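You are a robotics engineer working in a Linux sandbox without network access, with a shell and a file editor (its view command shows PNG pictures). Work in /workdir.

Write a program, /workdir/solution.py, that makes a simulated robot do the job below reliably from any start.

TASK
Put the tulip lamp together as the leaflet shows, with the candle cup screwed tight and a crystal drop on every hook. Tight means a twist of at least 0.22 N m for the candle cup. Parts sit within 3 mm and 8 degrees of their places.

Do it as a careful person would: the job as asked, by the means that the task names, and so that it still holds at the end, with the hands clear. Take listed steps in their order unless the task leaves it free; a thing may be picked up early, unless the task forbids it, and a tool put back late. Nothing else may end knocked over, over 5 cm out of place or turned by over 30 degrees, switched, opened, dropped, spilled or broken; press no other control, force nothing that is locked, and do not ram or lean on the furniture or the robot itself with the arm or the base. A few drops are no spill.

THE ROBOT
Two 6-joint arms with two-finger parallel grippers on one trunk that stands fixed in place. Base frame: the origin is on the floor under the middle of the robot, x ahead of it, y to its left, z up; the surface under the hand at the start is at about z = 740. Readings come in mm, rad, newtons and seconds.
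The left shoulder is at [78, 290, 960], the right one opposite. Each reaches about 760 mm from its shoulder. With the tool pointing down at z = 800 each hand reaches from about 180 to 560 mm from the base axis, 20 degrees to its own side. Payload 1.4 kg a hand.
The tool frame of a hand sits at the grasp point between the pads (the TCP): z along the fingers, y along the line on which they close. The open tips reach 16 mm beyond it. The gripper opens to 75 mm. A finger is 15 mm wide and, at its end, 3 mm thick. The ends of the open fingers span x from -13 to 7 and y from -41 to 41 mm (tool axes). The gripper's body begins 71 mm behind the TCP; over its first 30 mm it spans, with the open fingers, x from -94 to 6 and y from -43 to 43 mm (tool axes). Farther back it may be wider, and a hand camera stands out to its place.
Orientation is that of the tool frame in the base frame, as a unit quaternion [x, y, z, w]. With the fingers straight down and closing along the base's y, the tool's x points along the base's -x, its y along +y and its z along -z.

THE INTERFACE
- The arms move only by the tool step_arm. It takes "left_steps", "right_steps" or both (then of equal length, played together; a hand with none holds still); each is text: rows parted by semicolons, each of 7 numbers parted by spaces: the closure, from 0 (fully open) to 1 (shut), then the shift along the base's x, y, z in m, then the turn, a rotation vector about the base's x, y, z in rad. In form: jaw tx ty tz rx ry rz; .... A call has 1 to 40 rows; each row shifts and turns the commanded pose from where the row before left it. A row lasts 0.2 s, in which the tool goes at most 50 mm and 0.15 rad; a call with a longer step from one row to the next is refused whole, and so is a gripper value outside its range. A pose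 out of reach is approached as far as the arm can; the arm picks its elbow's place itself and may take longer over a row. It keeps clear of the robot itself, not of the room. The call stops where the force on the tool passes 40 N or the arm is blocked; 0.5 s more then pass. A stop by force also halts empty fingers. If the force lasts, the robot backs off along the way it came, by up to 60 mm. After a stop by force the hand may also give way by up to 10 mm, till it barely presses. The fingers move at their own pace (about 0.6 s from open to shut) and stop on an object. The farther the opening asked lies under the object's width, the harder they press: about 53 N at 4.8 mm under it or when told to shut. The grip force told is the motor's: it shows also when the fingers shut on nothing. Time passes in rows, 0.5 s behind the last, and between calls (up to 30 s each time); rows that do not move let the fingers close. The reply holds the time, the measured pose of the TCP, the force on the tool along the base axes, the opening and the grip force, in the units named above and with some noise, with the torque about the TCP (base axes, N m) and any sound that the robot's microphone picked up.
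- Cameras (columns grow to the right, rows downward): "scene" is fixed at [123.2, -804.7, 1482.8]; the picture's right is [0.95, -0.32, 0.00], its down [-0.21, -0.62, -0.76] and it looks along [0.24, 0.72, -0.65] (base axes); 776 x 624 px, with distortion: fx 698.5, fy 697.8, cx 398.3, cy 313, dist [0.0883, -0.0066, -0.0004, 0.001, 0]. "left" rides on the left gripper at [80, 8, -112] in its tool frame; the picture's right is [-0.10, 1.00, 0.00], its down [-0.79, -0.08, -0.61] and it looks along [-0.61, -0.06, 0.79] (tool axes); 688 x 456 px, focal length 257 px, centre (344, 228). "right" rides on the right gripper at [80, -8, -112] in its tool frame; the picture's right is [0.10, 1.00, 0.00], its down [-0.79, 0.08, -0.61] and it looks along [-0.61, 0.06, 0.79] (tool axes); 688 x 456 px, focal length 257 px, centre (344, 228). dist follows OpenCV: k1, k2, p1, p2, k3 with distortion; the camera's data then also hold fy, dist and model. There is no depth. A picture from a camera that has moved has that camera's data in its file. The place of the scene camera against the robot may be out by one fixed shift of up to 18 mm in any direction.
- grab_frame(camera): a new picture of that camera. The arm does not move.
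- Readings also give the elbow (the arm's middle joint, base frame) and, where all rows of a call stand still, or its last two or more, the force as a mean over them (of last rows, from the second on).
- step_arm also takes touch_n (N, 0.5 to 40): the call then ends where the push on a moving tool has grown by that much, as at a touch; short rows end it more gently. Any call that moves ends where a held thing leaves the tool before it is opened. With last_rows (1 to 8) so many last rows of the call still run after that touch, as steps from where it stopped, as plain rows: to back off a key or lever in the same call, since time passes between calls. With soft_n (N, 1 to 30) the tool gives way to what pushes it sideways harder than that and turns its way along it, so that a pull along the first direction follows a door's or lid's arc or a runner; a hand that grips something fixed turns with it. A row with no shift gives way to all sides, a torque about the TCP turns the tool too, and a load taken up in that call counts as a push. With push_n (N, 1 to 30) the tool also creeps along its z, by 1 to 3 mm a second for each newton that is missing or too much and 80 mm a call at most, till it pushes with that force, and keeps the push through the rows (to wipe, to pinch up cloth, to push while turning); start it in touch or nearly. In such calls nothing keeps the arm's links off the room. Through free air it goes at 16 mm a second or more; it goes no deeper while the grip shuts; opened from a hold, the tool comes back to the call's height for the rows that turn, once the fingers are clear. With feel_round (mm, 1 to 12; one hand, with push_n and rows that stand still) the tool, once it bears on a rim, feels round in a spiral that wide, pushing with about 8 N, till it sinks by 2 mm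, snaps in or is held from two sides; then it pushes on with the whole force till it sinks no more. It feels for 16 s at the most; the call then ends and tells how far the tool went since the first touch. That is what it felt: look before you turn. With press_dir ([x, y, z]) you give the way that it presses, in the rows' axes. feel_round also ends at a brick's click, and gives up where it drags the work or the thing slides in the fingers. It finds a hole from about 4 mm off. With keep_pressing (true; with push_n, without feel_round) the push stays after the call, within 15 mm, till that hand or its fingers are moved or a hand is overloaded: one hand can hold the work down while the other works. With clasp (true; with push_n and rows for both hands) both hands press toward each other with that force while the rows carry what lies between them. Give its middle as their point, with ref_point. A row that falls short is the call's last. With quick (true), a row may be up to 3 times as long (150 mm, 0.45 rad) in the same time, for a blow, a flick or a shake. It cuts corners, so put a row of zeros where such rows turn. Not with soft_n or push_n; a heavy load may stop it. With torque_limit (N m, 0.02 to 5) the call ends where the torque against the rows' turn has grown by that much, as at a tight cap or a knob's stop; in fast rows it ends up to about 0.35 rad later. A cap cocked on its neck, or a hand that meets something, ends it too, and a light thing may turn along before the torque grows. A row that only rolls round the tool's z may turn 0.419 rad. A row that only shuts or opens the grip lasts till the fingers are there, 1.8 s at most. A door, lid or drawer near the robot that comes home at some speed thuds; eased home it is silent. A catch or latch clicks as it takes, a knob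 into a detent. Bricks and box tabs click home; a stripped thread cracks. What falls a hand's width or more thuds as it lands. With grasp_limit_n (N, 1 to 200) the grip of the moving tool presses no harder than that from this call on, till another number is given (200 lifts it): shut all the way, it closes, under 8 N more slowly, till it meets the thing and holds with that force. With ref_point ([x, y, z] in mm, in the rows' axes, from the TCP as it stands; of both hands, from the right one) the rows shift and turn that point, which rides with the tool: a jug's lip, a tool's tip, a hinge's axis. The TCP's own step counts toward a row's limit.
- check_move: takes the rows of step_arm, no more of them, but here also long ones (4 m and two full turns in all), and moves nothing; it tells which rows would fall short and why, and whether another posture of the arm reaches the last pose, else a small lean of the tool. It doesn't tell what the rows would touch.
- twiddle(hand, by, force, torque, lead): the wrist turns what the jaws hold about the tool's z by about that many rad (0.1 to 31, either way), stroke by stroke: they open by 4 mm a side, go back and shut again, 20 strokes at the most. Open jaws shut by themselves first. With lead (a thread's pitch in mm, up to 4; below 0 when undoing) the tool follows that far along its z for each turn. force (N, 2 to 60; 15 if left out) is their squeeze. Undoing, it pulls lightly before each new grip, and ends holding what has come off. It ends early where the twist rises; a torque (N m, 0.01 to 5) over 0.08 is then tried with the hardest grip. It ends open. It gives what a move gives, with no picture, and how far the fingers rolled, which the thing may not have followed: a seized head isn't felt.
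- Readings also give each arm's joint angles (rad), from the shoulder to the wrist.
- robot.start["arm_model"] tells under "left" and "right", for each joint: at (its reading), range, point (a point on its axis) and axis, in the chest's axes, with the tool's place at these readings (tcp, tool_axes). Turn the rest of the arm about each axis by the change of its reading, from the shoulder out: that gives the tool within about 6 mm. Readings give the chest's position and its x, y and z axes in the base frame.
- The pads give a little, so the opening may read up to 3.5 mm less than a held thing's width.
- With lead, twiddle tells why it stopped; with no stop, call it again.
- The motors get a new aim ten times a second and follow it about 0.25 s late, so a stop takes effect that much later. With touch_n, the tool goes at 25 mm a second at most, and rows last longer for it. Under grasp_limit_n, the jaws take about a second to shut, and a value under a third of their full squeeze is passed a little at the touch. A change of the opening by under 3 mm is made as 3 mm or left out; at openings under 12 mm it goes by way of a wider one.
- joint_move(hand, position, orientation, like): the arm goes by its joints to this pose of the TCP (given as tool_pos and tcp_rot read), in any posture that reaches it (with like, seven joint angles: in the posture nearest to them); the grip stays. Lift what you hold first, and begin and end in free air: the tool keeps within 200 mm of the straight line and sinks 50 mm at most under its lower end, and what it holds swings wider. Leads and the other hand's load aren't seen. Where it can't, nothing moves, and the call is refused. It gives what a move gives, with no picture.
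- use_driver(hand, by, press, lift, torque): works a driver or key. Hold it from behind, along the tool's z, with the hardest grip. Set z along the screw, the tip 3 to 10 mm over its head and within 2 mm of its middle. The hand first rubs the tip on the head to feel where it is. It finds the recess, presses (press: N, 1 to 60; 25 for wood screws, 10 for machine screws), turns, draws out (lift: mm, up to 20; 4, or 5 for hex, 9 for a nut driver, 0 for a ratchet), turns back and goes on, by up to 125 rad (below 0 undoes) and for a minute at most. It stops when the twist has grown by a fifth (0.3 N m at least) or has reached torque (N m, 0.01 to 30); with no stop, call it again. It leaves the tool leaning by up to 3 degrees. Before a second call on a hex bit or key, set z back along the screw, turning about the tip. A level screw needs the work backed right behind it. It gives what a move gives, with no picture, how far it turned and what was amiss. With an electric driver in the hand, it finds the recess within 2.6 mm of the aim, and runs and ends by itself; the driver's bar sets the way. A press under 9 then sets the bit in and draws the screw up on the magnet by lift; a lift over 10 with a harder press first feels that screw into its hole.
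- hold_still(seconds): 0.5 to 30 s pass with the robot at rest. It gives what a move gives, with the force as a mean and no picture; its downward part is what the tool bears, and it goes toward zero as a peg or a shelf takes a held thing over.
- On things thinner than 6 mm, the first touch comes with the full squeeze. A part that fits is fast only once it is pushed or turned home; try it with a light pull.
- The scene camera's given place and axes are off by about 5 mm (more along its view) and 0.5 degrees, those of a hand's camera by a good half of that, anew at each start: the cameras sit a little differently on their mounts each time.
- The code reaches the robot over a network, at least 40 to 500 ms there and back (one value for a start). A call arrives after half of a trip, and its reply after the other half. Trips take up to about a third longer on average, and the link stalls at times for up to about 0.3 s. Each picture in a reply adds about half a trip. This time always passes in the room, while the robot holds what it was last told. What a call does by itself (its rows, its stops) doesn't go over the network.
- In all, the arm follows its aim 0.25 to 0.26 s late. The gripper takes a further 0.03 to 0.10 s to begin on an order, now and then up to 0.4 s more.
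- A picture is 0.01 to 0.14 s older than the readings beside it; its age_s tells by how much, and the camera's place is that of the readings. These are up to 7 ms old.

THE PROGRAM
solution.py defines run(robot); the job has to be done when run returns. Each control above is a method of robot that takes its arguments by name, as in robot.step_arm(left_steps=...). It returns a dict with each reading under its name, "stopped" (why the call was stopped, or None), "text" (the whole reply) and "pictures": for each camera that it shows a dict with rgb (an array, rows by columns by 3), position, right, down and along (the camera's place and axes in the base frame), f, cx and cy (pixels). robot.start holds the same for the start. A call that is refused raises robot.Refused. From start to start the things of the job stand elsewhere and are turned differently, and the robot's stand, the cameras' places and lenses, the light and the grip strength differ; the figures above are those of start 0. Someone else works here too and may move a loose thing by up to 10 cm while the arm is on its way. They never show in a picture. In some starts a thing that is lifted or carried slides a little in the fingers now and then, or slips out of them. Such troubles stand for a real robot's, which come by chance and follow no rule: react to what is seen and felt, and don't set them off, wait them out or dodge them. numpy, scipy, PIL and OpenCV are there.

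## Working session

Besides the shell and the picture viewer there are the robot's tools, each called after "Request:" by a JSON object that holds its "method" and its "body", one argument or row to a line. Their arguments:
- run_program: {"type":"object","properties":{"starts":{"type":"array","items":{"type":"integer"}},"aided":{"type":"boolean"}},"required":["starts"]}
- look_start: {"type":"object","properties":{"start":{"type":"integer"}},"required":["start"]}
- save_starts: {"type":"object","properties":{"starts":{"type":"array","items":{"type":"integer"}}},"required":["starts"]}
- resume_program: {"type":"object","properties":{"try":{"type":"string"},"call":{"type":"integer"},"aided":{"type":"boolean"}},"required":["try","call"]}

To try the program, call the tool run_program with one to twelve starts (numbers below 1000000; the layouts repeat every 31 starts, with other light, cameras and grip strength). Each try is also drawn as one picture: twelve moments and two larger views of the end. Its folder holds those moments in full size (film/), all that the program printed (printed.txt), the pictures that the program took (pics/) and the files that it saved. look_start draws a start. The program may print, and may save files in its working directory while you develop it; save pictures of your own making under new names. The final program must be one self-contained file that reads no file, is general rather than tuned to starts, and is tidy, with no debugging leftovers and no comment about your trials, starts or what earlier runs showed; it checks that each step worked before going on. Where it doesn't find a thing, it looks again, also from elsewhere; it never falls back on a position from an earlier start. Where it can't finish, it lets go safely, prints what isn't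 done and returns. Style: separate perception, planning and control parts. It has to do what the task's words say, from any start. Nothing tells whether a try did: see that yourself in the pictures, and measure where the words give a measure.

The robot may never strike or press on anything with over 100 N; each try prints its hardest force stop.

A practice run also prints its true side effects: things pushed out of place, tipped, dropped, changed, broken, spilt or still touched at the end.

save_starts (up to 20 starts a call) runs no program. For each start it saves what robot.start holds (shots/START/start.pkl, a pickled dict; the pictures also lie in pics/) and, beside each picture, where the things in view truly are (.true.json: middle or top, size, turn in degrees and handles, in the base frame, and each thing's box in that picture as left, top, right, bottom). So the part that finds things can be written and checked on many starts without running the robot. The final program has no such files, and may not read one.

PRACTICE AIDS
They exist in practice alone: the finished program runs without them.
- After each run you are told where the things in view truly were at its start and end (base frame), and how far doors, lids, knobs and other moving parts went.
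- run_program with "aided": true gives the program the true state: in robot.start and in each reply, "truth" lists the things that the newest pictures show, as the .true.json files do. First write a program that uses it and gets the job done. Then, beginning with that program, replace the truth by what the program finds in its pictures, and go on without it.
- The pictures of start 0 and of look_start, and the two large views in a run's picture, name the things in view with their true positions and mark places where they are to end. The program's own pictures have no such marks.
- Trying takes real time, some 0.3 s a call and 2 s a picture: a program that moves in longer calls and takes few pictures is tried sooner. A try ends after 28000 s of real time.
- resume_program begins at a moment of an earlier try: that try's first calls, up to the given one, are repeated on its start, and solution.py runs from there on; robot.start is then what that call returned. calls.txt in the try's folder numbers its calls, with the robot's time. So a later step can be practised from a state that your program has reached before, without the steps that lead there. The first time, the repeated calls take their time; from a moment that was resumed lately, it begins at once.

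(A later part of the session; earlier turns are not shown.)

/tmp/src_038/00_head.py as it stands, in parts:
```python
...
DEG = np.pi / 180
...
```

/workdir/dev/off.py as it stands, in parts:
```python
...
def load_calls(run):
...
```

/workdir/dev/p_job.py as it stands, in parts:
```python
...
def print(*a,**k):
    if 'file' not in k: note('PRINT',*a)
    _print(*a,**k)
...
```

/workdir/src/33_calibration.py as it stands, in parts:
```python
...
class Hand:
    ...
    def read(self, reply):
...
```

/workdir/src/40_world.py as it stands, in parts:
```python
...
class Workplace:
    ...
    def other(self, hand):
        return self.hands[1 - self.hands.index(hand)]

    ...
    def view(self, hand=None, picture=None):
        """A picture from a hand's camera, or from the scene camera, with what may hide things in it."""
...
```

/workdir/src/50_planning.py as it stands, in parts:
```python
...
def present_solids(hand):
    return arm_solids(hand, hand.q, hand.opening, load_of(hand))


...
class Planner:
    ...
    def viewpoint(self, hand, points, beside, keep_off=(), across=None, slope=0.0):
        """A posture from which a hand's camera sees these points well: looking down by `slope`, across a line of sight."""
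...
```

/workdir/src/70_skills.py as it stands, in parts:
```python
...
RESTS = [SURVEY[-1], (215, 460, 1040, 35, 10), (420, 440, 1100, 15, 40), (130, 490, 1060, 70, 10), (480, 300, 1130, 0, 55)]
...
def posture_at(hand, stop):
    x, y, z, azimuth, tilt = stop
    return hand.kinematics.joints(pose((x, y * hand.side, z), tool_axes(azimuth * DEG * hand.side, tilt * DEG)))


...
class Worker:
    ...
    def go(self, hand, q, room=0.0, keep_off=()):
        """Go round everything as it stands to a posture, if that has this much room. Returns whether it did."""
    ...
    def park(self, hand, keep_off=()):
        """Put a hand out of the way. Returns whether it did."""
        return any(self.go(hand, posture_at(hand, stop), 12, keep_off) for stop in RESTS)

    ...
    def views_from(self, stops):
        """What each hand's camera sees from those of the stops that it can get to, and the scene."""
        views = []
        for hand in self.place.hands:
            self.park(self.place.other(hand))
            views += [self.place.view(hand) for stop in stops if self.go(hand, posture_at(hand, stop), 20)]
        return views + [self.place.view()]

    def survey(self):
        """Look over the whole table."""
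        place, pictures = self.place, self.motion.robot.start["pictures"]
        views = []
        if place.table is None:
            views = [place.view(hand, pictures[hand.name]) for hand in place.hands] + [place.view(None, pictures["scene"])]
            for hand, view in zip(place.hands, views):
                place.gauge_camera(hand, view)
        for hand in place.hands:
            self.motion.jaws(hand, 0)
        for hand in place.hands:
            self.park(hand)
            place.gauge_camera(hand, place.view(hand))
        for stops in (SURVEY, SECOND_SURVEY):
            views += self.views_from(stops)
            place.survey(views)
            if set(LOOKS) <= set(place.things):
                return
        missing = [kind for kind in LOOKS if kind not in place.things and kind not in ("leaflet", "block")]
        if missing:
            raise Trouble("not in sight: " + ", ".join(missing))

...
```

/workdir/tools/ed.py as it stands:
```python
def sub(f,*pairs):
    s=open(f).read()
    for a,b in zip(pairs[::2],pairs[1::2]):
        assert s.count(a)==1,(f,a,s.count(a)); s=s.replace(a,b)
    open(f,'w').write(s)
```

```bash
cd /workdir && python3 - <<'EOF'
import sys; sys.path.insert(0,'tools')
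from ed import sub
sub('src/70_skills.py','''        """Put a hand out of the way. Returns whether it did."""
        return any(self.go(hand, posture_at(hand, stop), 12, keep_off) for stop in RESTS)''',
'''        """Put a hand out of the way, unless it has a load, which is to stay over the table. Returns whether it did."""
        return not hand.held and any(self.go(hand, posture_at(hand, stop), 12, keep_off) for stop in RESTS)''',
'''        """What each hand's camera sees from those of the stops that it can get to, and the scene."""''',
'''        """What each empty hand's camera sees from those of the stops that it can get to, and the scene."""''',
'''            views += [self.place.view(hand) for stop in stops if self.go(hand, posture_at(hand, stop), 20)]''',
'''            views += [self.place.view(hand) for stop in stops if not hand.held and self.go(hand, posture_at(hand, stop), 20)]''',
'''        for hand in place.hands:
            q = self.planner.viewpoint(hand, points, present_solids(place.other(hand)), unknown, slope=25 * DEG)''',
'''        for hand in [hand for hand in place.hands if not hand.held]:
            q = self.planner.viewpoint(hand, points, present_solids(place.other(hand)), unknown, slope=25 * DEG)''')
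EOF
ls runs | grep 045; for s in 199 209 198 205 216 186 187 194 200; do echo "== $s"; grep -n -B4 -A1 '!!' runs/045_start$s/log.txt | cut -c1-220 | head -24; done
```

```text
045_start186
045_start187
045_start191
045_start194
045_start198
045_start199
045_start200
045_start205
045_start209
045_start216
== 199
114-  91   214s   70c   jaws R (68,) -> 68.3
115-  93   218s   70c   follow R miss[-5.6 -4.1 -8.4] q[ 4 -3 13 26  4  2] bias[ -1   2 -10 -13   3  -1] load[0 0 0 0] F[0 1 0] 
116-  95   218s   70c   search foot False 
117-  95   218s   70c  look LR fo:49/363 st:36/198 ho:74/16 | stem[ 2.1  1.  28.8] lean1.8 TRUE c[ 0. -1.] z30.0 t0 ft0
118:  95   218s   70c  !! fit the stem doesn't sit in its place
119-  95   218s   70c PRINT Trouble: the stem doesn't sit in its place
--
164- 126   283s   81c     look L di:50/289 ra:70/467 cu:55/421 ho:26/52 | stem[ 0.6  0.  28.5] lean0.4 TRUE c[ 0. -1.] z30.0 t0 ft0
165- 127   286s   81c     follow L miss[-1.1 -0.1 -3. ] q[ 0  4  4 -5 -4  1] bias[ 0  0  2  1  1 -1] load[0 0 0 0] F[0 0 0] 
166- 128   286s   82c      search dish False 
167- 128   286s   82c     look L di:36/384 ra:65/329 cu:59/197 ho:16/81 | stem[ 0.6  0.  28.5] lean0.4 TRUE c[ 0. -1.] z30.0 t0 ft0
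168: 128   286s   82c     !! approach the dish isn't where it was
169: 128   286s   82c    !! pick_up the dish isn't where it was
170: 128   286s   82c   !! bring the dish isn't where it was
171: 128   286s   82c  !! fit the dish isn't where it was
172- 128   286s   82c PRINT Trouble: the dish isn't where it was
--
205- 151   334s   89c    jaws L (0, 200) -> 28.7
206- 152   337s   89c    follow L miss[ 1.9 -1.3  4.8] q[ 0 -3 -7  0  1  1] bias[2 0 3 2 1 0] load[39 24 10  1] F[-1  1 -1] 
207- 153   337s   90c     search_in_hand INHAND dish False 0.35
208- 153   337s   90c    look L di:34/362 ra:74/509 cu:51/206 ho:10/86 | dish[ 104.1 -347.3   26.4] lean1.1 TRUE c[ 104. -346.] z25.0 t1 ft0
209: 153   337s   90c    !! pick_up the dish doesn't sit in the hand as it should
210: 153   337s   90c   !! bring the dish doesn't sit in the hand as it should
211: 153   337s   90c  !! fit the dish doesn't sit in the hand as it should
== 209
205- 161   287s  113c    follow R miss[-17.6 -11.   -7. ] q[  0  10  -1  87   9 -11] bias[ 1 16  4 13  0 -3] load[0 0 0 0] F[-1  0  1] 
206- 162   287s  113c    look R fo:62/692 sh:61/180 di:62/196 st:25/41 cu:59/235 ho:52/69 | cup[ -0.3   0.3 143.9] lean0.4 TRUE c[0. 0.] z144.0 t0 ft0
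207- 163   289s  113c    follow R miss[-12.5 -10.8 -16.4] q[-5 31  0 61  4 10] bias[ 1 16  4 18  0 -3] load[0 0 0 0] F[-1  0  2] 
208- 163   289s  113c    trim R 16.67
209: 163   289s  113c    !! approach the fingers don't get round the foot
210: 163   289s  113c   !! get_round_cup the fingers don't get round the foot
211: 163   289s  113c  !! screw_cup the fingers don't get round the foot
212- 163   289s  113c PRINT Trouble: the fingers don't get round the foot
--
243- 184   332s  126c    follow R miss[-14.9  -7.1 -13.5] q[ 0 24  1 66 -6 -7] bias[ 0 14 12 19  1 -3] load[0 0 0 0] F[-3 -2  2] 
244- 185   332s  127c    look R fo:70/655 sh:64/182 di:72/183 st:25/35 cu:71/233 ho:76/64 | cup[ -0.3   1.2 143.1] lean1.0 TRUE c[0. 0.] z144.0 t0 ft0
245- 186   334s  127c    follow R miss[-12.8  -6.3 -24.7] q[-1 35 27 30 -8  9] bias[ 0 14 17 19  1 -3] load[0 0 0 0] F[ 4  4 11] 
246- 186   334s  127c    trim R 13.67
247: 186   334s  127c    !! approach the fingers don't get round the foot
248: 186   334s  127c   !! get_round_cup the fingers don't get round the foot
249: 186   334s  127c  !! screw_cup the fingers don't get round the foot
250- 186   334s  127c PRINT Trouble: the fingers don't get round the foot
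== 198
357- 298   749s  247c   jaws R (30,) -> 29.7
358- 300   752s  247c   follow R miss[ 0.7 -0.7  2.1] q[-2 -7  6 -7  2  1] bias[ 1  3  1 -4 -3 -1] load[0 0 0 0] F[ 1  0 -1] 
359- 302   752s  249c   RETURNED LAMP by -24
360- 302   752s  251c  look LR fo:41/1537 di:33/926 ra:72/240 st:50/183 dr1:33/344 dr3:16/60 dr4:25/299 ho:61/45 | drop 4 eye r57.7 side1.5 z-1.8 lean2.2 c[-26.9 -50.2] z61.5 TRUE c[ -3. -57.] z62.0 t2 ft0
361: 302   752s  251c  !! hang the drop 4 doesn't hang on its hook
362- 302   752s  251c PRINT Trouble: the drop 4 doesn't hang on its hook
== 205
539- 425  1012s  388c   trim L 0.16
540- 426  1014s  388c   follow L miss[-0.5  1.6  1. ] q[-3 -7  4  0  1  0] bias[ 1 -1 11 -3  3  3] load[6 6 1 0] F[ 0 -1  1] 
541- 428  1014s  389c    search_in_hand INHAND candle True 0.58
542- 428  1014s  390c   look LR fo:62/1245 sh:56/158 di:64/812 st:23/25 cu:63/358 ca:74/78 ho:72/103 | candle[  1.9  -1.5 161.5] lean5.3 TRUE c[2. 0.] z169.0 t3 ft0
543: 428  1014s  390c   !! enter the candle doesn't sit in the hand as it should
544: 428  1014s  390c  !! fit the candle doesn't sit in the hand as it should
545- 428  1014s  390c PRINT Trouble: the candle doesn't sit in the hand as it should
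--
583- 457  1072s  403c  let_go L foot [..6]
584- 458  1073s  403c   jaws L (48,) -> 48.0
585- 460  1076s  403c   follow L miss[1.7 0.4 1.7] q[-3  0 -6  1  0 -1] bias[ 1 -7 11 -7  2  2] load[0 0 0 0] F[0 0 0] 
586- 462  1076s  404c  look LR fo:66/1689 di:70/1109 st:22/49 cu:63/323 dr1:71/190 dr5:85/161 dr6:76/207 ho:74/108 | candle[  4.8  -3.3 171. ] lean1.1 TRUE c[ 7. -3.] z171.0 t11 ft0 | drop 6 eye r57.9 side1.2 z-0.7 lean1
587: 462  1076s  404c  !! fit the candle doesn't sit in its place
588- 462  1076s  404c PRINT Trouble: the candle doesn't sit in its place
== 216
263- 207   455s  178c    jaws R (30,) -> 30.0
264- 208   459s  178c    follow R miss[ 0.1  0.1 -0.2] q[ -4   0   9 -17 -10   4] bias[ 4  0  4 -5  2  4] load[0 0 0 0] F[0 0 0] 
265- 209   459s  179c     search rack False 
266- 209   459s  179c    look R fo:57/199 ra:43/919 dr1:31/137 dr2:34/151 dr3:31/164 ho:39/23 | cup[ -0.5   0.1 140.1] lean0.4 TRUE c[0. 0.] z140.0 t0 ft0
267: 209   459s  179c    !! approach the drop 3 isn't where it was
268: 209   459s  179c   !! pick_up the drop 3 isn't where it was
269: 209   459s  179c  !! hang the drop 3 isn't where it was
270- 209   459s  179c PRINT Trouble: the drop 3 isn't where it was
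== 186
556- 412  1057s  375c     jaws L (26,) -> 25.9
557- 413  1060s  376c     follow L miss[-5.9  1.9 -7.4] q[-5  2 19  2 -4  4] bias[ -3  -3 -14  14  -3  -2] load[0 0 0 0] F[0 1 0] 
558- 414  1060s  376c      search shade False 
559- 414  1060s  376c     look L sh:1/308 ho:65/17 | candle[  0.7   0.5 164.3] lean0.3 TRUE c[1. 0.] z163.0 t0 ft0 | drop 6 eye r57.4 side1.2 z-1.2 lean1.8 c[45.9 34.9] z62.6 TRUE c[46. 34.] z62.0 t2 ft0
560: 414  1060s  376c     !! approach the shade isn't where it was
561: 414  1060s  376c    !! pick_up the shade isn't where it was
562: 414  1060s  376c   !! bring the shade isn't where it was
563: 414  1060s  376c  !! fit the shade isn't where it was
564- 414  1060s  376c PRINT Trouble: the shade isn't where it was
== 187
99-  70   181s  203c    jaws L (0, 200) -> 36.3
100-  71   184s  203c    follow L miss[ 6.1 -2.1  7.1] q[ -2  -7  -9 -10  -1   0] bias[ 1 -1 -1 -7 -1  3] load[35 25  9 -1] F[ 0  0 -2] 
101-  72   184s  203c    look L st:81/159 cu:79/195 ho:82/11 | stem[ 124.  -111.5   24.8] lean1.4 TRUE c[ 125. -110.] z24.0 t1 ft0
102-  73   187s  204c REPLY step_arm stopped in row 7 (left hand): the held thing left the tool; the commanded pose is now the measured one | left joints allow a turn about the tool's z of: [2.094, -2.094] stopped in row
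103:  74   188s  204c    !! follow the stem slipped out
104:  74   188s  204c   !! bring the stem slipped out
105:  74   188s  204c  !! fit the stem slipped out
106-  74   188s  204c PRINT Trouble: the stem slipped out
--
176- 129   311s  230c   look LR sh:63/311 st:55/230 | stem[ -2.7 -15.6 135.8] lean10.9 TRUE c[ 3. -8.] z131.0 t12 ft0
177- 130   316s  230c   follow L miss[ 2.2 -0.5  2.9] q[-2 -4  2 -2 20 -4] bias[-2 -1 -2  3  7  1] load[ 18   7  -9 -10] F[ 0 -2 -2] 
178- 132   316s  231c    search_in_hand INHAND stem False 0.24
179- 132   316s  231c   look LR fo:57/184 sh:61/306 st:23/224 | stem[ -3.5   0.2 155.3] lean0.7 TRUE c[-2. -1.] z150.0 t14 ft0
180: 132   316s  231c   !! enter the stem doesn't sit in the hand as it should
181: 132   316s  231c  !! fit the stem doesn't sit in the hand as it should
182- 132   316s  231c PRINT Trouble: the stem doesn't sit in the hand as it should
--
206- 146   354s  237c     let_go L None [..6]
207- 147   356s  237c      jaws L (46,) -> 46.5
208- 149   359s  238c      follow L miss[ 0.6 -1.8 -0.2] q[ 3  5 -9  5 -2 -1] bias[-2  2 -5  7  4  1] load[0 0 0 0] F[ 0 -1 -1] 
209- 150   359s  238c     look L fo:82/172 ra:65/271 st:70/157 ho:57/25
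210: 150   359s  238c   !! bring the stem has to be taken anew
211: 150   359s  238c  !! fit the stem has to be taken anew
212- 150   359s  238c PRINT Trouble: the stem has to be taken anew
== 194
37-  29    76s   36c    follow R miss[0.1 0.5 1.5] q[ 0 -3  1  0 -4  0] bias[-2  3 -5  1 -2 -1] load[0 0 0 0] F[-2 -1  0] 
38-  29    76s   36c    trim R 1.19
39-  30    77s   36c   jaws R (0, 200) -> 7.3
40-  31    79s   36c REPLY step_arm stopped in row 8 (right hand): the held thing left the tool; the commanded pose is now the measured one | right joints allow a turn about the tool's z of: [2.094, -2.094] stopped in ro
41:  32    80s   36c    !! follow the foot slipped out
42:  32    80s   36c   !! pick_up the foot slipped out
43:  32    80s   36c  !! set_foot the foot slipped out
44-  32    80s   36c PRINT Trouble: the foot slipped out
== 200
69-  52   115s   41c    follow R miss[ 0.7 -1.8 -1.3] q[-8 -1  6 -7 -2  0] bias[-1  3  0 -1  1  1] load[0 0 0 0] F[0 0 1] 
70-  52   115s   41c  enter stem L 0.35
71-  54   115s   43c    search foot True [348.  55.]
72-  54   115s   43c   look LR fo:67/241 ra:70/1195 le:74/238 st:73/227 dr1:64/194 dr2:66/195 dr3:72/179 dr4:74/208 dr5:75/180 ho:89/12 | stem[ 33.8 -38.8 166.5] lean0.4 TRUE c[ 35. -38.] z166.0 t1 ft0
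73:  54   115s   43c   !! enter the lamp has been moved
74:  54   115s   43c  !! fit the lamp has been moved
75-  54   115s   43c PRINT Trouble: the lamp has been moved
```

```bash
cd /workdir && sed -n 192,262p runs/045_start209/log.txt | cut -c1-200; python3 dev/ov.py 045_start209 2.6 2 160,cup,90 162,cup,90 183,cup,90 185,cup,90
```

```text
 152   268s  111c  get_round_cup 3.67
 152   268s  112c   turning ('right', 'tilt 15 start 495 stroke 210')
 152   268s  112c   approach foot Pick(right,tilt15,az0) [..4]
 153   270s  112c    jaws R (75,) -> 74.7
 153   270s  112c    park L [..36]
 154   275s  112c     follow L miss[-1.4  0.6  0.2] q[-1  1 -1  6  4 -7] bias[-4 -4  7 -9 -1 -5] load[0 0 0 0] F[ 0 -1  0] 
 155   280s  112c    follow R miss[ 0.9  0.9 -1. ] q[ 2  1  2 -7  3 -1] bias[-1  2  2 -3  0  0] load[0 0 0 0] F[2 1 1] 
 156   280s  112c    look R fo:72/589 sh:67/176 di:73/169 cu:79/230 ho:79/68 | cup[ -0.4   0.2 143.7] lean0.4 TRUE c[0. 0.] z144.0 t0 ft0
 157   283s  112c    follow R miss[-16.6  -7.2 -11.1] q[ 2 23 -8 80 -4 -6] bias[-1  7  0  2  0 -3] load[0 0 0 0] F[-4 -1 -1] 
 158   283s  112c    look R fo:65/654 sh:66/185 di:71/182 st:26/39 cu:63/225 ho:71/65 | cup[ -0.3   0.3 143.8] lean0.4 TRUE c[0. 0.] z144.0 t0 ft0
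 159   285s  112c    follow R miss[-12.8  -4.2 -23.1] q[ 4 33 24 28 -5  7] bias[ 1 12  5  8  0 -3] load[0 0 0 0] F[0 0 8] 
 159   285s  112c    trim R 12.08
 160   285s  113c    look R fo:71/654 sh:66/198 di:71/182 cu:72/248 ho:70/65 | cup[ -0.3   0.3 143.8] lean0.4 TRUE c[0. 0.] z144.0 t0 ft0
 161   287s  113c    follow R miss[-17.6 -11.   -7. ] q[  0  10  -1  87   9 -11] bias[ 1 16  4 13  0 -3] load[0 0 0 0] F[-1  0  1] 
 162   287s  113c    look R fo:62/692 sh:61/180 di:62/196 st:25/41 cu:59/235 ho:52/69 | cup[ -0.3   0.3 143.9] lean0.4 TRUE c[0. 0.] z144.0 t0 ft0
 163   289s  113c    follow R miss[-12.5 -10.8 -16.4] q[-5 31  0 61  4 10] bias[ 1 16  4 18  0 -3] load[0 0 0 0] F[-1  0  2] 
 163   289s  113c    trim R 16.67
 163   289s  113c    !! approach the fingers don't get round the foot
 163   289s  113c   !! get_round_cup the fingers don't get round the foot
 163   289s  113c  !! screw_cup the fingers don't get round the foot
 163   289s  113c PRINT Trouble: the fingers don't get round the foot
 163   289s  113c recover cup
 163   289s  113c  back_out
 164   290s  113c   jaws L (75,) -> 74.7
 165   291s  113c   jaws R (75,) -> 74.4
 166   294s  113c   follow R miss[-10.3  -7.1   5. ] q[ -1 -14  -6  55   4   1] bias[ 0 11  2 23  0 -2] load[0 0 0 0] F[-3 -1 -2] 
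 166   294s  113c  seek cup
 167   299s  114c   follow R miss[8.5 2.4 6.9] q[ -1  -6 -10 -22  -1   2] bias[ 0  9 -1 18  0 -1] load[0 0 0 0] F[-1  0 -1] 
 170   299s  117c    search foot True [464. -70.]
 170   299s  117c   relocate foot True [464. -70. 740.]
 170   299s  118c    search cup False 
 170   299s  118c   relocate cup True [464. -69. 882.]
 170   299s  119c  seek foot
 171   309s  120c   follow L miss[-0.   1.3 -0.1] q[-4  1 -4  8 -3  2] bias[-5 -4  6 -6 -2 -4] load[0 0 0 0] F[ 0 -1 -1] 
 172   311s  121c   follow R miss[5.6 1.1 4.5] q[ -1  -5  -5 -15   2   1] bias[ 0  9 -1 13  0 -1] load[0 0 0 0] F[ 0  0 -1] 
 175   311s  124c    search foot True [464. -70.]
 175   311s  124c   relocate foot True [464. -70. 740.]
 175   311s  125c screw_cup
 175   311s  125c  get_round_cup 3.67
 175   311s  125c   turning ('right', 'tilt 15 start 495 stroke 210')
 175   311s  125c   approach foot Pick(right,tilt15,az0) [..4]
 176   316s  125c    jaws R (75,) -> 74.7
 176   316s  125c    park L [..36]
 177   320s  125c     follow L miss[-0.4  0.6 -0.5] q[-1  2  1  1  1 -7] bias[-6 -3  6 -6 -1 -7] load[0 0 0 0] F[-1 -1 -1] 
 178   324s  125c    follow R miss[-0.  -1.1  3.4] q[ -1 -17  16 -13   2   5] bias[-1  3  4  8  1  0] load[0 0 0 0] F[3 2 3] 
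 179   324s  126c    look R fo:70/620 sh:64/184 di:74/176 cu:71/240 ho:71/67 | cup[ -0.2   1.4 142.9] lean1.4 TRUE c[0. 0.] z144.0 t0 ft0
 180   327s  126c    follow R miss[-16.7  -6.3 -11.3] q[ 3 15  8 67 -6 -9] bias[ 0  9  7 14  1 -3] load[0 0 0 0] F[-2 -1  1] 
 181   327s  126c    look R fo:65/650 sh:63/168 di:70/181 st:25/39 cu:61/222 ho:61/64 | cup[ -0.2   1.4 143. ] lean1.2 TRUE c[0. 0.] z144.0 t0 ft0
 182   330s  126c    follow R miss[-11.3  -5.8 -23.5] q[-1 41 12 36 -7  6] bias[ 0  9 11 14  1 -3] load[0 0 0 0] F[-2 -1  6] 
 182   330s  126c    trim R 12.44
 183   330s  126c    look R fo:69/646 sh:66/197 di:66/182 cu:72/243 ho:63/64 | cup[ -0.3   1.3 143. ] lean1.1 TRUE c[0. 0.] z144.0 t0 ft0
 184   332s  126c    follow R miss[-14.9  -7.1 -13.5] q[ 0 24  1 66 -6 -7] bias[ 0 14 12 19  1 -3] load[0 0 0 0] F[-3 -2  2] 
 185   332s  127c    look R fo:70/655 sh:64/182 di:72/183 st:25/35 cu:71/233 ho:76/64 | cup[ -0.3   1.2 143.1] lean1.0 TRUE c[0. 0.] z144.0 t0 ft0
 186   334s  127c    follow R miss[-12.8  -6.3 -24.7] q[-1 35 27 30 -8  9] bias[ 0 14 17 19  1 -3] load[0 0 0 0] F[ 4  4 11] 
 186   334s  127c    trim R 13.67
 186   334s  127c    !! approach the fingers don't get round the foot
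 186   334s  127c   !! get_round_cup the fingers don't get round the foot
 186   334s  127c  !! screw_cup the fingers don't get round the foot
 186   334s  127c PRINT Trouble: the fingers don't get round the foot
 186   334s  127c recover cup
 186   334s  127c  back_out
 187   335s  127c   jaws L (75,) -> 74.7
 188   336s  127c   jaws R (75,) -> 74.4
 189   338s  127c   follow R miss[-13.6  -7.6   4.1] q[ -1  -7 -18  76  -1   6] bias[ 0 11 12 24  1 -1] load[0 0 0 0] F[ 0  0 -1] 
 189   338s  127c  seek cup
 190   343s  128c   follow R miss[10.1  2.8  8.1] q[ -1  -5 -15 -22  -1   2] bias[-1 10  6 19  0  0] load[0 0 0 0] F[0 1 0] 
 193   343s  130c    search cup False 
 193   343s  130c   relocate cup True [463. -70. 882.]
 193   343s  131c  seek foot
 194   350s  131c   follow L miss[ 0.1  2.  -0.6] q[-4  1 -1  5  0  5] bias[-7 -3  6 -4 -1 -5] load[0 0 0 0] F[0 0 0] 
 195   352s  132c   follow R miss[8.5 1.8 7.6] q[ -3  -7 -12 -17  -2   1] bias[-1 10  2 14  0  0] load[0 0 0 0] F[0 0 0] 
```

View /workdir/view/m.png

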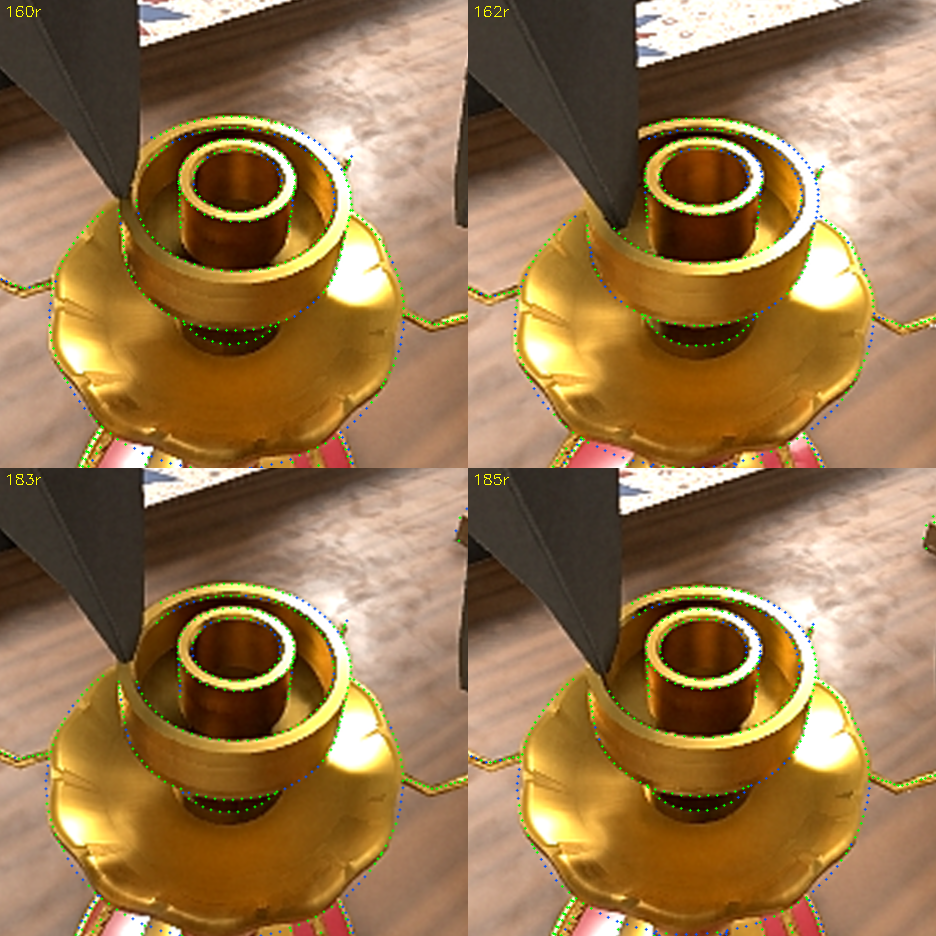

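```bash
cd /workdir && cat src/60_control.py && sed -n 1,75p src/27_robot.py && cat > /tmp/a.py <<'EOF'
exec(open('/workdir/dev/off.py').read())
C=load_calls('runs/045_start209')
print(type(C),len(C)); 
for n in (155,157,159,161,163,166,167,178,180,189):
    c=C[n]; 
    r=[x for x in c if isinstance(x,dict) and 'text' in x] if not isinstance(c,dict) else [c]
    print(n,str(c)[:100] if not r else (np.round(r[0].get('right_joint angles'),3), r[0]['text'][:260]))
EOF
python3 /tmp/a.py; sed -n 262,290p runs/045_start209/log.txt | cut -c1-200
```

```text
# ======================================================================
# Control: moving joints that are soft and stick
# ======================================================================

class Drive:
    """Commands one arm, leading each joint by what its friction swallows."""

    SLACK = np.array([0.0072, 0.008, 0.007, 0.012, 0.0135, 0.0105])     # rad, at no load
    SLACK_PER_TORQUE = np.array([0, 0.0016, 0.0015, 0.008, 0.004, 0])   # rad per N m
    DROOP_PER_TORQUE = np.array([0, 0.00045, 0.00055, 0.002, 0.002, 0])
    GIVE = np.array([0.0125, 0.0125, 0.0125, 0.085, 0.085, 0.085])            # rad per N m of load
    PULSE_YIELD = 0.42          # how far a joint goes per rad that a one-row pulse exceeds its sticking

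    def __init__(self, hand):
        self.hand = hand
        self.command = hand.q.copy()
        self.closure = 1 - hand.opening / FULL_OPENING
        self.bias = np.zeros(6)
        self.push = 0.0             # N, straight down

    def load_torques(self, q):
        """What the weight of the thing held, or the hand's push, puts on each joint."""
        held = self.hand.held
        T, points, axes = self.hand.kinematics.chain(q)
        point = apply(T @ held.frame.local(), held.shape.middle) if held else T[:3, 3]
        weight = 9.81 * MASSES[kind_of(held.name)] if held else 0.0
        return (weight - self.push) * (np.cross(point - points, -UP) * axes).sum(1) / 1000

    def aim(self, q, sense=0):
        """The command that holds a posture, or that drags the joints to it in the given senses."""
        own, load = self.hand.kinematics.weight_torques(q), self.load_torques(q)
        slack = self.SLACK + self.SLACK_PER_TORQUE * np.abs(own + load)
        command = q + self.bias + sense * slack - self.DROOP_PER_TORQUE * own - self.GIVE * load
        return np.clip(command, *self.hand.kinematics.range.T)

    def rest(self, q):
        """The command to stay at a posture. Friction is left to bear part of a heavy load, as a long lag counts as a block."""
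        give = self.GIVE * self.load_torques(q) * (self.push == 0)
        return self.aim(q, np.sign(give) * (np.abs(give) > 0.02) * 0.8 * ramp(np.abs(give).sum(), 0.14, 0.2))

    def commands_along(self, postures):
        """A command for each posture; joints that have next to no way to go are left to stick."""
        anchor, sense, commands = self.hand.q, np.zeros(6), []
        moving = np.ptp(np.r_[[anchor], postures], axis=0) > 0.002
        for q in postures:
            change = np.where(moving & (np.abs(q - anchor) > 0.0003), q - anchor, 0)
            sense, anchor = np.where(change == 0, sense, np.sign(change)), anchor + change
            commands.append(self.aim(q, sense))
        return commands

    def pulse(self, change):
        """Commands that make joints slip by these small angles and stick again."""
        q, sense = self.hand.q, np.sign(change)
        return [self.aim(q), self.aim(q, sense) + 0.004 * sense + change / self.PULSE_YIELD, self.aim(q + change)]

    def rows(self, commands):
        """The rows that give these commands, as (closure, shift, turn)."""
        rows, before = [], self.hand.kinematics.forward(self.command)
        for self.command in commands:
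            after = self.hand.kinematics.forward(self.command)
            step = difference(before, after)
            pieces = int(max(np.linalg.norm(step[:3]) / 49, np.linalg.norm(step[3:]) / 0.148)) + 1
            rows += [np.r_[self.closure, step[:3] / 1000 / pieces, step[3:] / pieces]] * pieces
            before = after
        return rows

    def learn(self, goal, joints, gain):
        """Take part of a free move's miss as lasting."""
        self.bias = np.clip(self.bias + gain * joints * np.clip(goal - self.hand.q, -0.015, 0.015), -0.05, 0.05)


class Motion:
    """Plays paths on the robot and keeps the hands' readings fresh."""

    def __init__(self, robot, hands):
        self.robot, self.hands = robot, hands
        self.drives = {hand: Drive(hand) for hand in hands}
        self.reply = robot.start

    def _take(self, reply):
        self.reply = reply
        for hand in self.hands:
            hand.read(reply)
        return reply

    def _play(self, hand, commands, **options):
        """Returns why the call stopped, or None."""
        rows = self.drives[hand].rows(commands)
        for first in range(0, len(rows), 40):
            text = "; ".join(" ".join(f"{x:.7f}" for x in row) for row in rows[first:first + 40])
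            reply = self._take(self.robot.step_arm(**{f"{hand.name}_steps": text}, **options))
            stopped = reply["stopped"] or ("out of reach" if "out of reach" in reply["text"] else None)
            lost = hand.held if hand.held and not hand.grips() else None
            if lost:
                lost.frame.seat(lost.frame.world(), loose(0, 0))
                hand.held = None
            if stopped:
                self.resume(hand)
            if lost:
                raise Trouble(f"the {lost.name} slipped out")
            if stopped:
                return stopped
        return None

    def resume(self, hand):
        """After a call that ended where it chose to, make the command the present posture."""
        drive = self.drives[hand]
        drive.command = drive.rest(hand.q)
        T = hand.kinematics.forward(drive.command)
        try:
            self._take(self.robot.joint_move(
                hand=hand.name, position=T[:3, 3].tolist(), orientation=Rotation.from_matrix(T[:3, :3]).as_quat().tolist(),
                like=list(self.reply[f"{hand.name}_joint angles"])))
        except self.robot.Refused:
            drive.command = hand.q.copy()

    def follow(self, hand, path, speed=200.0, free=True, **options):
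        """Go through postures at about this speed in mm/s. Returns why the call stopped, or None."""
        drive, start = self.drives[hand], hand.q
        commands = drive.commands_along(timed(hand.kinematics, [start] + list(path), speed))
        stopped = self._play(hand, commands + commands[-1:] * 2 + [drive.rest(path[-1])] * free, **options)
        if free and not stopped:
            drive.learn(path[-1], np.abs(path[-1] - start) > 0.012, 0.35)
        return stopped

    def relax(self, hand):
        """Stop pressing on whatever the hand touches."""
        self._play(hand, [self.drives[hand].aim(hand.q)])

    def bear_down(self, hand, force):
        """Push straight down with this force, also through the moves that follow."""
        drive, commands = self.drives[hand], []
        if force != drive.push:
            for drive.push in np.linspace(drive.push, force, 5)[1:]:
                commands.append(drive.aim(hand.q))
            self._play(hand, commands)

    def nudge(self, hand, change):
        """Move joints by a few mrad."""
        drive = self.drives[hand]
        change = np.where(np.abs(change) > 0.001, change, 0)
        goal = hand.q + change
        self._play(hand, drive.pulse(change))
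        drive.learn(goal, change != 0, 0.8)

    def jaws(self, hand, opening, force=200):
        drive = self.drives[hand]
        drive.closure = float(np.clip(1 - opening / FULL_OPENING, 0, 1))
        self._play(hand, [drive.command] * 2, grasp_limit_n=force)

    def twist(self, hand):
        """How hard the hand turns clockwise, seen from above."""
        return self.reply[f"{hand.name}_moment"][2]


def timed(kinematics, path, speed, row_time=0.2):
    """Postures a row apart along a path, easing in and out."""
    path = np.array(path)
    poses = [kinematics.forward(q) for q in path]
    steps = np.array([difference(a, b) for a, b in zip(poses, poses[1:])])
    lengths = np.max([np.linalg.norm(steps[:, :3], axis=1), 300 * np.linalg.norm(steps[:, 3:], axis=1),
                      300 * np.abs(np.diff(path, axis=0)).max(1)], axis=0) + 1e-6
    way = np.r_[0, np.cumsum(lengths)]
    count = int(way[-1] / (speed * row_time)) + 1
    ease = [0.3, 0.7] if count > 2 else []
    pace = np.array(ease + [1.0] * (count - len(ease)) + ease[::-1])
    stops = np.cumsum(pace) / pace.sum() * way[-1]
    return np.transpose([np.interp(stops, way, joint) for joint in path.T])
# ======================================================================
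# The robot's model
# ======================================================================

JOINTS = [0, 1, 3, 4, 5, 6]                                    # the readings that belong to real joints
MID_POSTURE = np.array([0.0, 0.3, 1.55, 0.0, np.pi / 2, 0.0])
FULL_OPENING = 75.0
CAMERA_PLACE = np.array([80.0, 0.0, -112.0])
FINGER_SECTIONS = [(16, -6, 3), (-8, -28, 7), (-34, -52, 17), (-56, -94, 34), (-70, -94, 34)]   # z, least x, thickness
LINK_MASSES = (1.4, 1.0, 0.6, 0.8)


def rod(length, radius):
    """A capped cylinder along z."""
    return Shape(Lathe([(0, -radius, PLAIN, 0), (0.7 * radius, -0.8 * radius, PLAIN, 0), (radius, 0, PLAIN, 0),
                        (radius, length, PLAIN, 0), (0.7 * radius, length + 0.8 * radius, PLAIN, 0),
                        (0, length + radius, PLAIN, 0)]), spacing=25.0)


def between(start, end):
    """A pose at `start` whose z points to `end`."""
    z = unit(end - start)
    x = unit(cross((0.31, 0.95, 0.02), z))
    return pose(start, np.array([x, cross(z, x), z]).T)


@lru_cache(maxsize=None)
def finger_shape(opening, margin=0):
    return Shape(*(Block([(x, side * (opening / 2 + y), z + margin * (z > 0))
                          for z, back, thick in ends for x in (back - margin, 6 + margin)
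                          for y in (-margin / 3, thick + margin)])
                   for side in (1, -1) for ends in zip(FINGER_SECTIONS, FINGER_SECTIONS[1:])))


def finger_borders(opening):
    """The edges of the fingers that their own camera sees."""
    paths, outward = [], []
    for side in (1, -1):
        pad = side * opening / 2
        paths += [[(7.6, pad + side * y, z) for y, z in ((2.4, 10.9), (6.8, -14), (19.3, -43.9))],
                  [(-22.7, pad, -8), (-43.2, pad, -40)]]
        outward += [(0, side, 0), (0, -side, 0)]
    return Shape(Borders(paths, outward, BLACK))


PALM = Shape(box((-94, -48, -101), (8, 48, -70)), box((-76, -33, -200), (-10, 33, -101)))
STALK = Shape(box((-10, -14, -126), (80, 14, -110)), box((66, -23, -134), (100, 23, -100)))
TRUNK = [Shape(box((-150, -430, 805), (170, 430, 850)), spacing=25.0),
         Shape(box((-110, -90, 850), (20, 90, 1600)), spacing=40.0),
         Shape(box((10, 250, 850), (110, 350, 990)), spacing=25.0),
         Shape(box((10, -350, 850), (110, -250, 990)), spacing=25.0)]
TRUNK_SCREENS = [(shape, pose((8, 0, 6))) for shape in TRUNK]  # what it may hide from a camera, with a margin


class Kinematics:
    """One arm as its readings describe it: a swivel, three parallel hinges, a yaw and a roll."""

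    def __init__(self, model, chest):
        self.range = np.array(model["range"])[JOINTS]
        self.rest = np.array(model["at"])[JOINTS]
        self.points = np.array(model["point"])[JOINTS] + chest
        self.axes = unit(np.array(model["axis"])[JOINTS])
        self.tool = pose(np.array(model["tcp"]) + chest, nearest_rotation(np.transpose(model["tool_axes"])))
        self.start_tool = self.tool
        self.tool, self.points, self.axes = self.chain(MID_POSTURE)
        self.rest = MID_POSTURE
        self.wrist = self.points[5] + self.axes[5] * ((self.points[4] - self.points[5]) @ self.axes[5])
        self.spans = np.diff([*self.points[:4], self.wrist], axis=0) @ (1, 0, 1j)       # in the arm's own plane
        self.links = [rod(np.linalg.norm(self.points[k + 1] - self.points[k]), 43) for k in (1, 2, 3)]

    def chain(self, q):
        """The tool's pose, and a point on each joint's axis with its direction."""
        R, t = np.eye(3), np.zeros(3)
        points, axes = np.empty((6, 3)), np.empty((6, 3))
        for k, (point, axis) in enumerate(zip(self.points, self.axes)):
<class 'list'> 531
155 (array([ 0.48,  0.63,  0.  ,  0.99,  1.35,  1.29, -1.85]), 'clock: 280.0\nleft_tool_pos: [251.5, 399.4, 999.8]\nleft_tcp_rot: [0.084, 0.995, -0.004, 0.047]\nleft_wrist_force: [0.4, -0.4, -0.4]\nleft_moment: [0.02, -0.01, 0.01]\nleft_opening: 74.7\nleft_gripper_force: 0.1\nleft_joint angles: [-0.408, -0.145, 0.0, 1.869, 1.339,')
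157 (array([ 0.5 ,  0.77,  0.  ,  0.87,  1.37,  1.29, -1.83]), 'clock: 282.6\nleft_tool_pos: [251.5, 399.4, 999.9]\nleft_tcp_rot: [0.084, 0.995, -0.004, 0.047]\nleft_wrist_force: [0.9, 0.0, 0.1]\nleft_moment: [0.01, -0.02, 0.04]\nleft_opening: 74.7\nleft_gripper_force: 0.0\nleft_joint angles: [-0.408, -0.145, 0.0, 1.869, 1.339, 1')
159 (array([ 0.51,  0.75,  0.  ,  0.91,  1.36,  1.29, -1.83]), 'clock: 285.3\nleft_tool_pos: [251.5, 399.4, 999.9]\nleft_tcp_rot: [0.084, 0.995, -0.004, 0.047]\nleft_wrist_force: [0.1, 0.4, 0.9]\nleft_moment: [0.01, 0.0, 0.04]\nleft_opening: 74.7\nleft_gripper_force: 0.1\nleft_joint angles: [-0.408, -0.145, 0.0, 1.869, 1.339, 1.5')
161 (array([ 0.5 ,  0.79,  0.  ,  0.86,  1.37,  1.27, -1.81]), 'clock: 287.2\nleft_tool_pos: [251.5, 399.4, 999.9]\nleft_tcp_rot: [0.084, 0.995, -0.004, 0.047]\nleft_wrist_force: [0.5, 1.4, -0.7]\nleft_moment: [0.03, 0.01, 0.02]\nleft_opening: 74.7\nleft_gripper_force: 0.0\nleft_joint angles: [-0.408, -0.145, 0.0, 1.868, 1.339, 1')
163 (array([ 0.52,  0.75,  0.  ,  0.94,  1.33,  1.28, -1.83]), 'clock: 289.3\nleft_tool_pos: [251.5, 399.4, 999.9]\nleft_tcp_rot: [0.084, 0.995, -0.004, 0.047]\nleft_wrist_force: [0.9, 0.0, 0.5]\nleft_moment: [-0.03, 0.03, 0.03]\nleft_opening: 74.7\nleft_gripper_force: 0.0\nleft_joint angles: [-0.408, -0.145, 0.0, 1.868, 1.339, 1')
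166 (array([ 0.49,  0.72,  0.  ,  0.83,  1.37,  1.27, -1.85]), 'clock: 293.6\nleft_tool_pos: [251.5, 399.4, 1000.0]\nleft_tcp_rot: [0.084, 0.995, -0.004, 0.047]\nleft_wrist_force: [0.0, 0.7, -1.1]\nleft_moment: [-0.05, 0.01, 0.03]\nleft_opening: 74.7\nleft_gripper_force: 0.0\nleft_joint angles: [-0.408, -0.145, 0.0, 1.868, 1.339,')
167 (array([ 0.29,  0.16,  0.  ,  2.13,  0.39,  1.18, -0.67]), 'clock: 298.7\nleft_tool_pos: [251.6, 399.4, 1000.0]\nleft_tcp_rot: [0.084, 0.995, -0.004, 0.048]\nleft_wrist_force: [-0.1, -0.2, -0.1]\nleft_moment: [-0.04, 0.02, -0.02]\nleft_opening: 74.7\nleft_gripper_force: 0.0\nleft_joint angles: [-0.408, -0.145, 0.0, 1.868, 1.3')
178 (array([ 0.49,  0.67,  0.  ,  0.96,  1.36,  1.28, -1.86]), 'clock: 324.2\nleft_tool_pos: [250.6, 399.5, 1000.6]\nleft_tcp_rot: [0.084, 0.995, -0.004, 0.046]\nleft_wrist_force: [-0.4, -0.2, 0.0]\nleft_moment: [0.01, -0.01, -0.01]\nleft_opening: 74.7\nleft_gripper_force: 0.0\nleft_joint angles: [-0.408, -0.147, 0.0, 1.868, 1.34')
180 (array([ 0.5 ,  0.77,  0.  ,  0.86,  1.37,  1.29, -1.8 ]), 'clock: 327.0\nleft_tool_pos: [250.6, 399.5, 1000.7]\nleft_tcp_rot: [0.084, 0.995, -0.003, 0.046]\nleft_wrist_force: [-0.1, -0.2, -0.6]\nleft_moment: [0.01, -0.03, 0.01]\nleft_opening: 74.7\nleft_gripper_force: 0.0\nleft_joint angles: [-0.408, -0.147, 0.0, 1.866, 1.34')
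189 (array([ 0.49,  0.72,  0.  ,  0.81,  1.38,  1.29, -1.84]), 'clock: 338.1\nleft_tool_pos: [250.8, 399.7, 1000.9]\nleft_tcp_rot: [0.084, 0.995, -0.003, 0.046]\nleft_wrist_force: [-0.8, -0.2, -0.6]\nleft_moment: [0.02, -0.01, 0.01]\nleft_opening: 74.7\nleft_gripper_force: 0.1\nleft_joint angles: [-0.408, -0.147, 0.0, 1.866, 1.34')
 195   352s  132c   follow R miss[8.5 1.8 7.6] q[ -3  -7 -12 -17  -2   1] bias[-1 10  2 14  0  0] load[0 0 0 0] F[0 0 0] 
 198   352s  135c    search foot True [464. -70.]
 198   352s  135c   relocate foot True [464. -70. 740.]
 198   352s  136c screw_cup
 198   352s  136c  get_round_cup 3.67
 198   352s  136c   turning ('right', 'tilt 15 start 495 stroke 210')
 198   352s  136c   approach foot Pick(right,tilt15,az0) [..4]
 199   358s  136c    jaws R (75,) -> 74.7
 199   358s  136c    park L [..36]
 200   362s  136c     follow L miss[-0.1  0.5  0.1] q[ 0  1 -1  1  2 -6] bias[-7 -3  5 -4 -1 -7] load[0 0 0 0] F[1 1 1] 
 201   366s  136c    follow R miss[2.6 2.  3.7] q[  2  -6   0 -14   1   2] bias[0 7 2 9 1 1] load[0 0 0 0] F[-2 -1  0] 
 202   366s  137c    look R fo:68/627 sh:67/180 di:70/175 st:27/31 cu:72/235 ho:76/66 | cup[ -0.5   0.9 142.8] lean0.4 TRUE c[0. 0.] z144.0 t0 ft0
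 203   368s  137c    follow R miss[-19.5  -4.4  -4.9] q[  5   2   7  73 -19  -7] bias[ 1  8  5 14  1  1] load[0 0 0 0] F[-2 -2 -2] 
 204   368s  138c    look R fo:48/682 sh:66/176 di:47/181 ra:80/211 st:20/45 cu:48/236 ho:41/64 | cup[ -0.5   0.9 142.7] lean0.3 TRUE c[2. 2.] z144.0 t2 ft2
 205   371s  138c    follow R miss[-7.9 -2.4 -0.6] q[  0   8 -15  45  -9  -1] bias[ 1 11 -1 19 -3  1] load[0 0 0 0] F[-5 -3 -3] 
 205   371s  138c    trim R 8.29
 206   371s  138c    look R fo:66/791 sh:72/211 di:67/212 st:27/46 cu:67/296 ho:72/76 | cup[ -0.5   0.8 143. ] lean0.3 TRUE c[0. 0.] z144.0 t0 ft0
 207   373s  138c    follow R miss[-16.3 -10.2   3.5] q[ -3  -5 -14  93  -2 -11] bias[ 0 11 -5 25 -3  1] load[0 0 0 0] F[-6 -4 -4] 
 208   373s  139c     search foot False 
 208   373s  139c    look R fo:37/731 sh:68/201 di:17/206 ra:84/157 st:14/45 cu:32/246 ho:23/72 | cup[ -0.5   0.8 143. ] lean0.3 TRUE c[3. 3.] z144.0 t3 ft3
 209   376s  139c    follow R miss[-2.9  0.1  3.6] q[  0  -3 -10  19  -9   2] bias[ 0 10 -9 30 -3  1] load[0 0 0 0] F[-3 -1 -2] 
 210   377s  139c     nudge [ 11.1 -12. ] [  0.1   1.7  -2.3   1.9 -17.3   0.1]
 211   378s  139c     nudge [11.2  3.1] [ 1.1  0.3 -1.   0.1  1.1  0.8]
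 212   380s  139c     nudge [11.8  5. ] [ 1.3 -0.5  1.1  0.1  5.6  0.2]
 212   380s  139c    trim R 2.80
 213   381s  139c  jaws R (0,) -> 54.3
 214   390s  140c  follow R miss[ 5.8 -2.6  6.2] q[ -6 -17   7 -16  12  17] bias[ 0 10 -9 30 -3  1] load[0 0 0 0] F[-8 -6  0] 
 214   390s  140c  twist 0.07
 214   390s  140c  release_cup R 0.00
```

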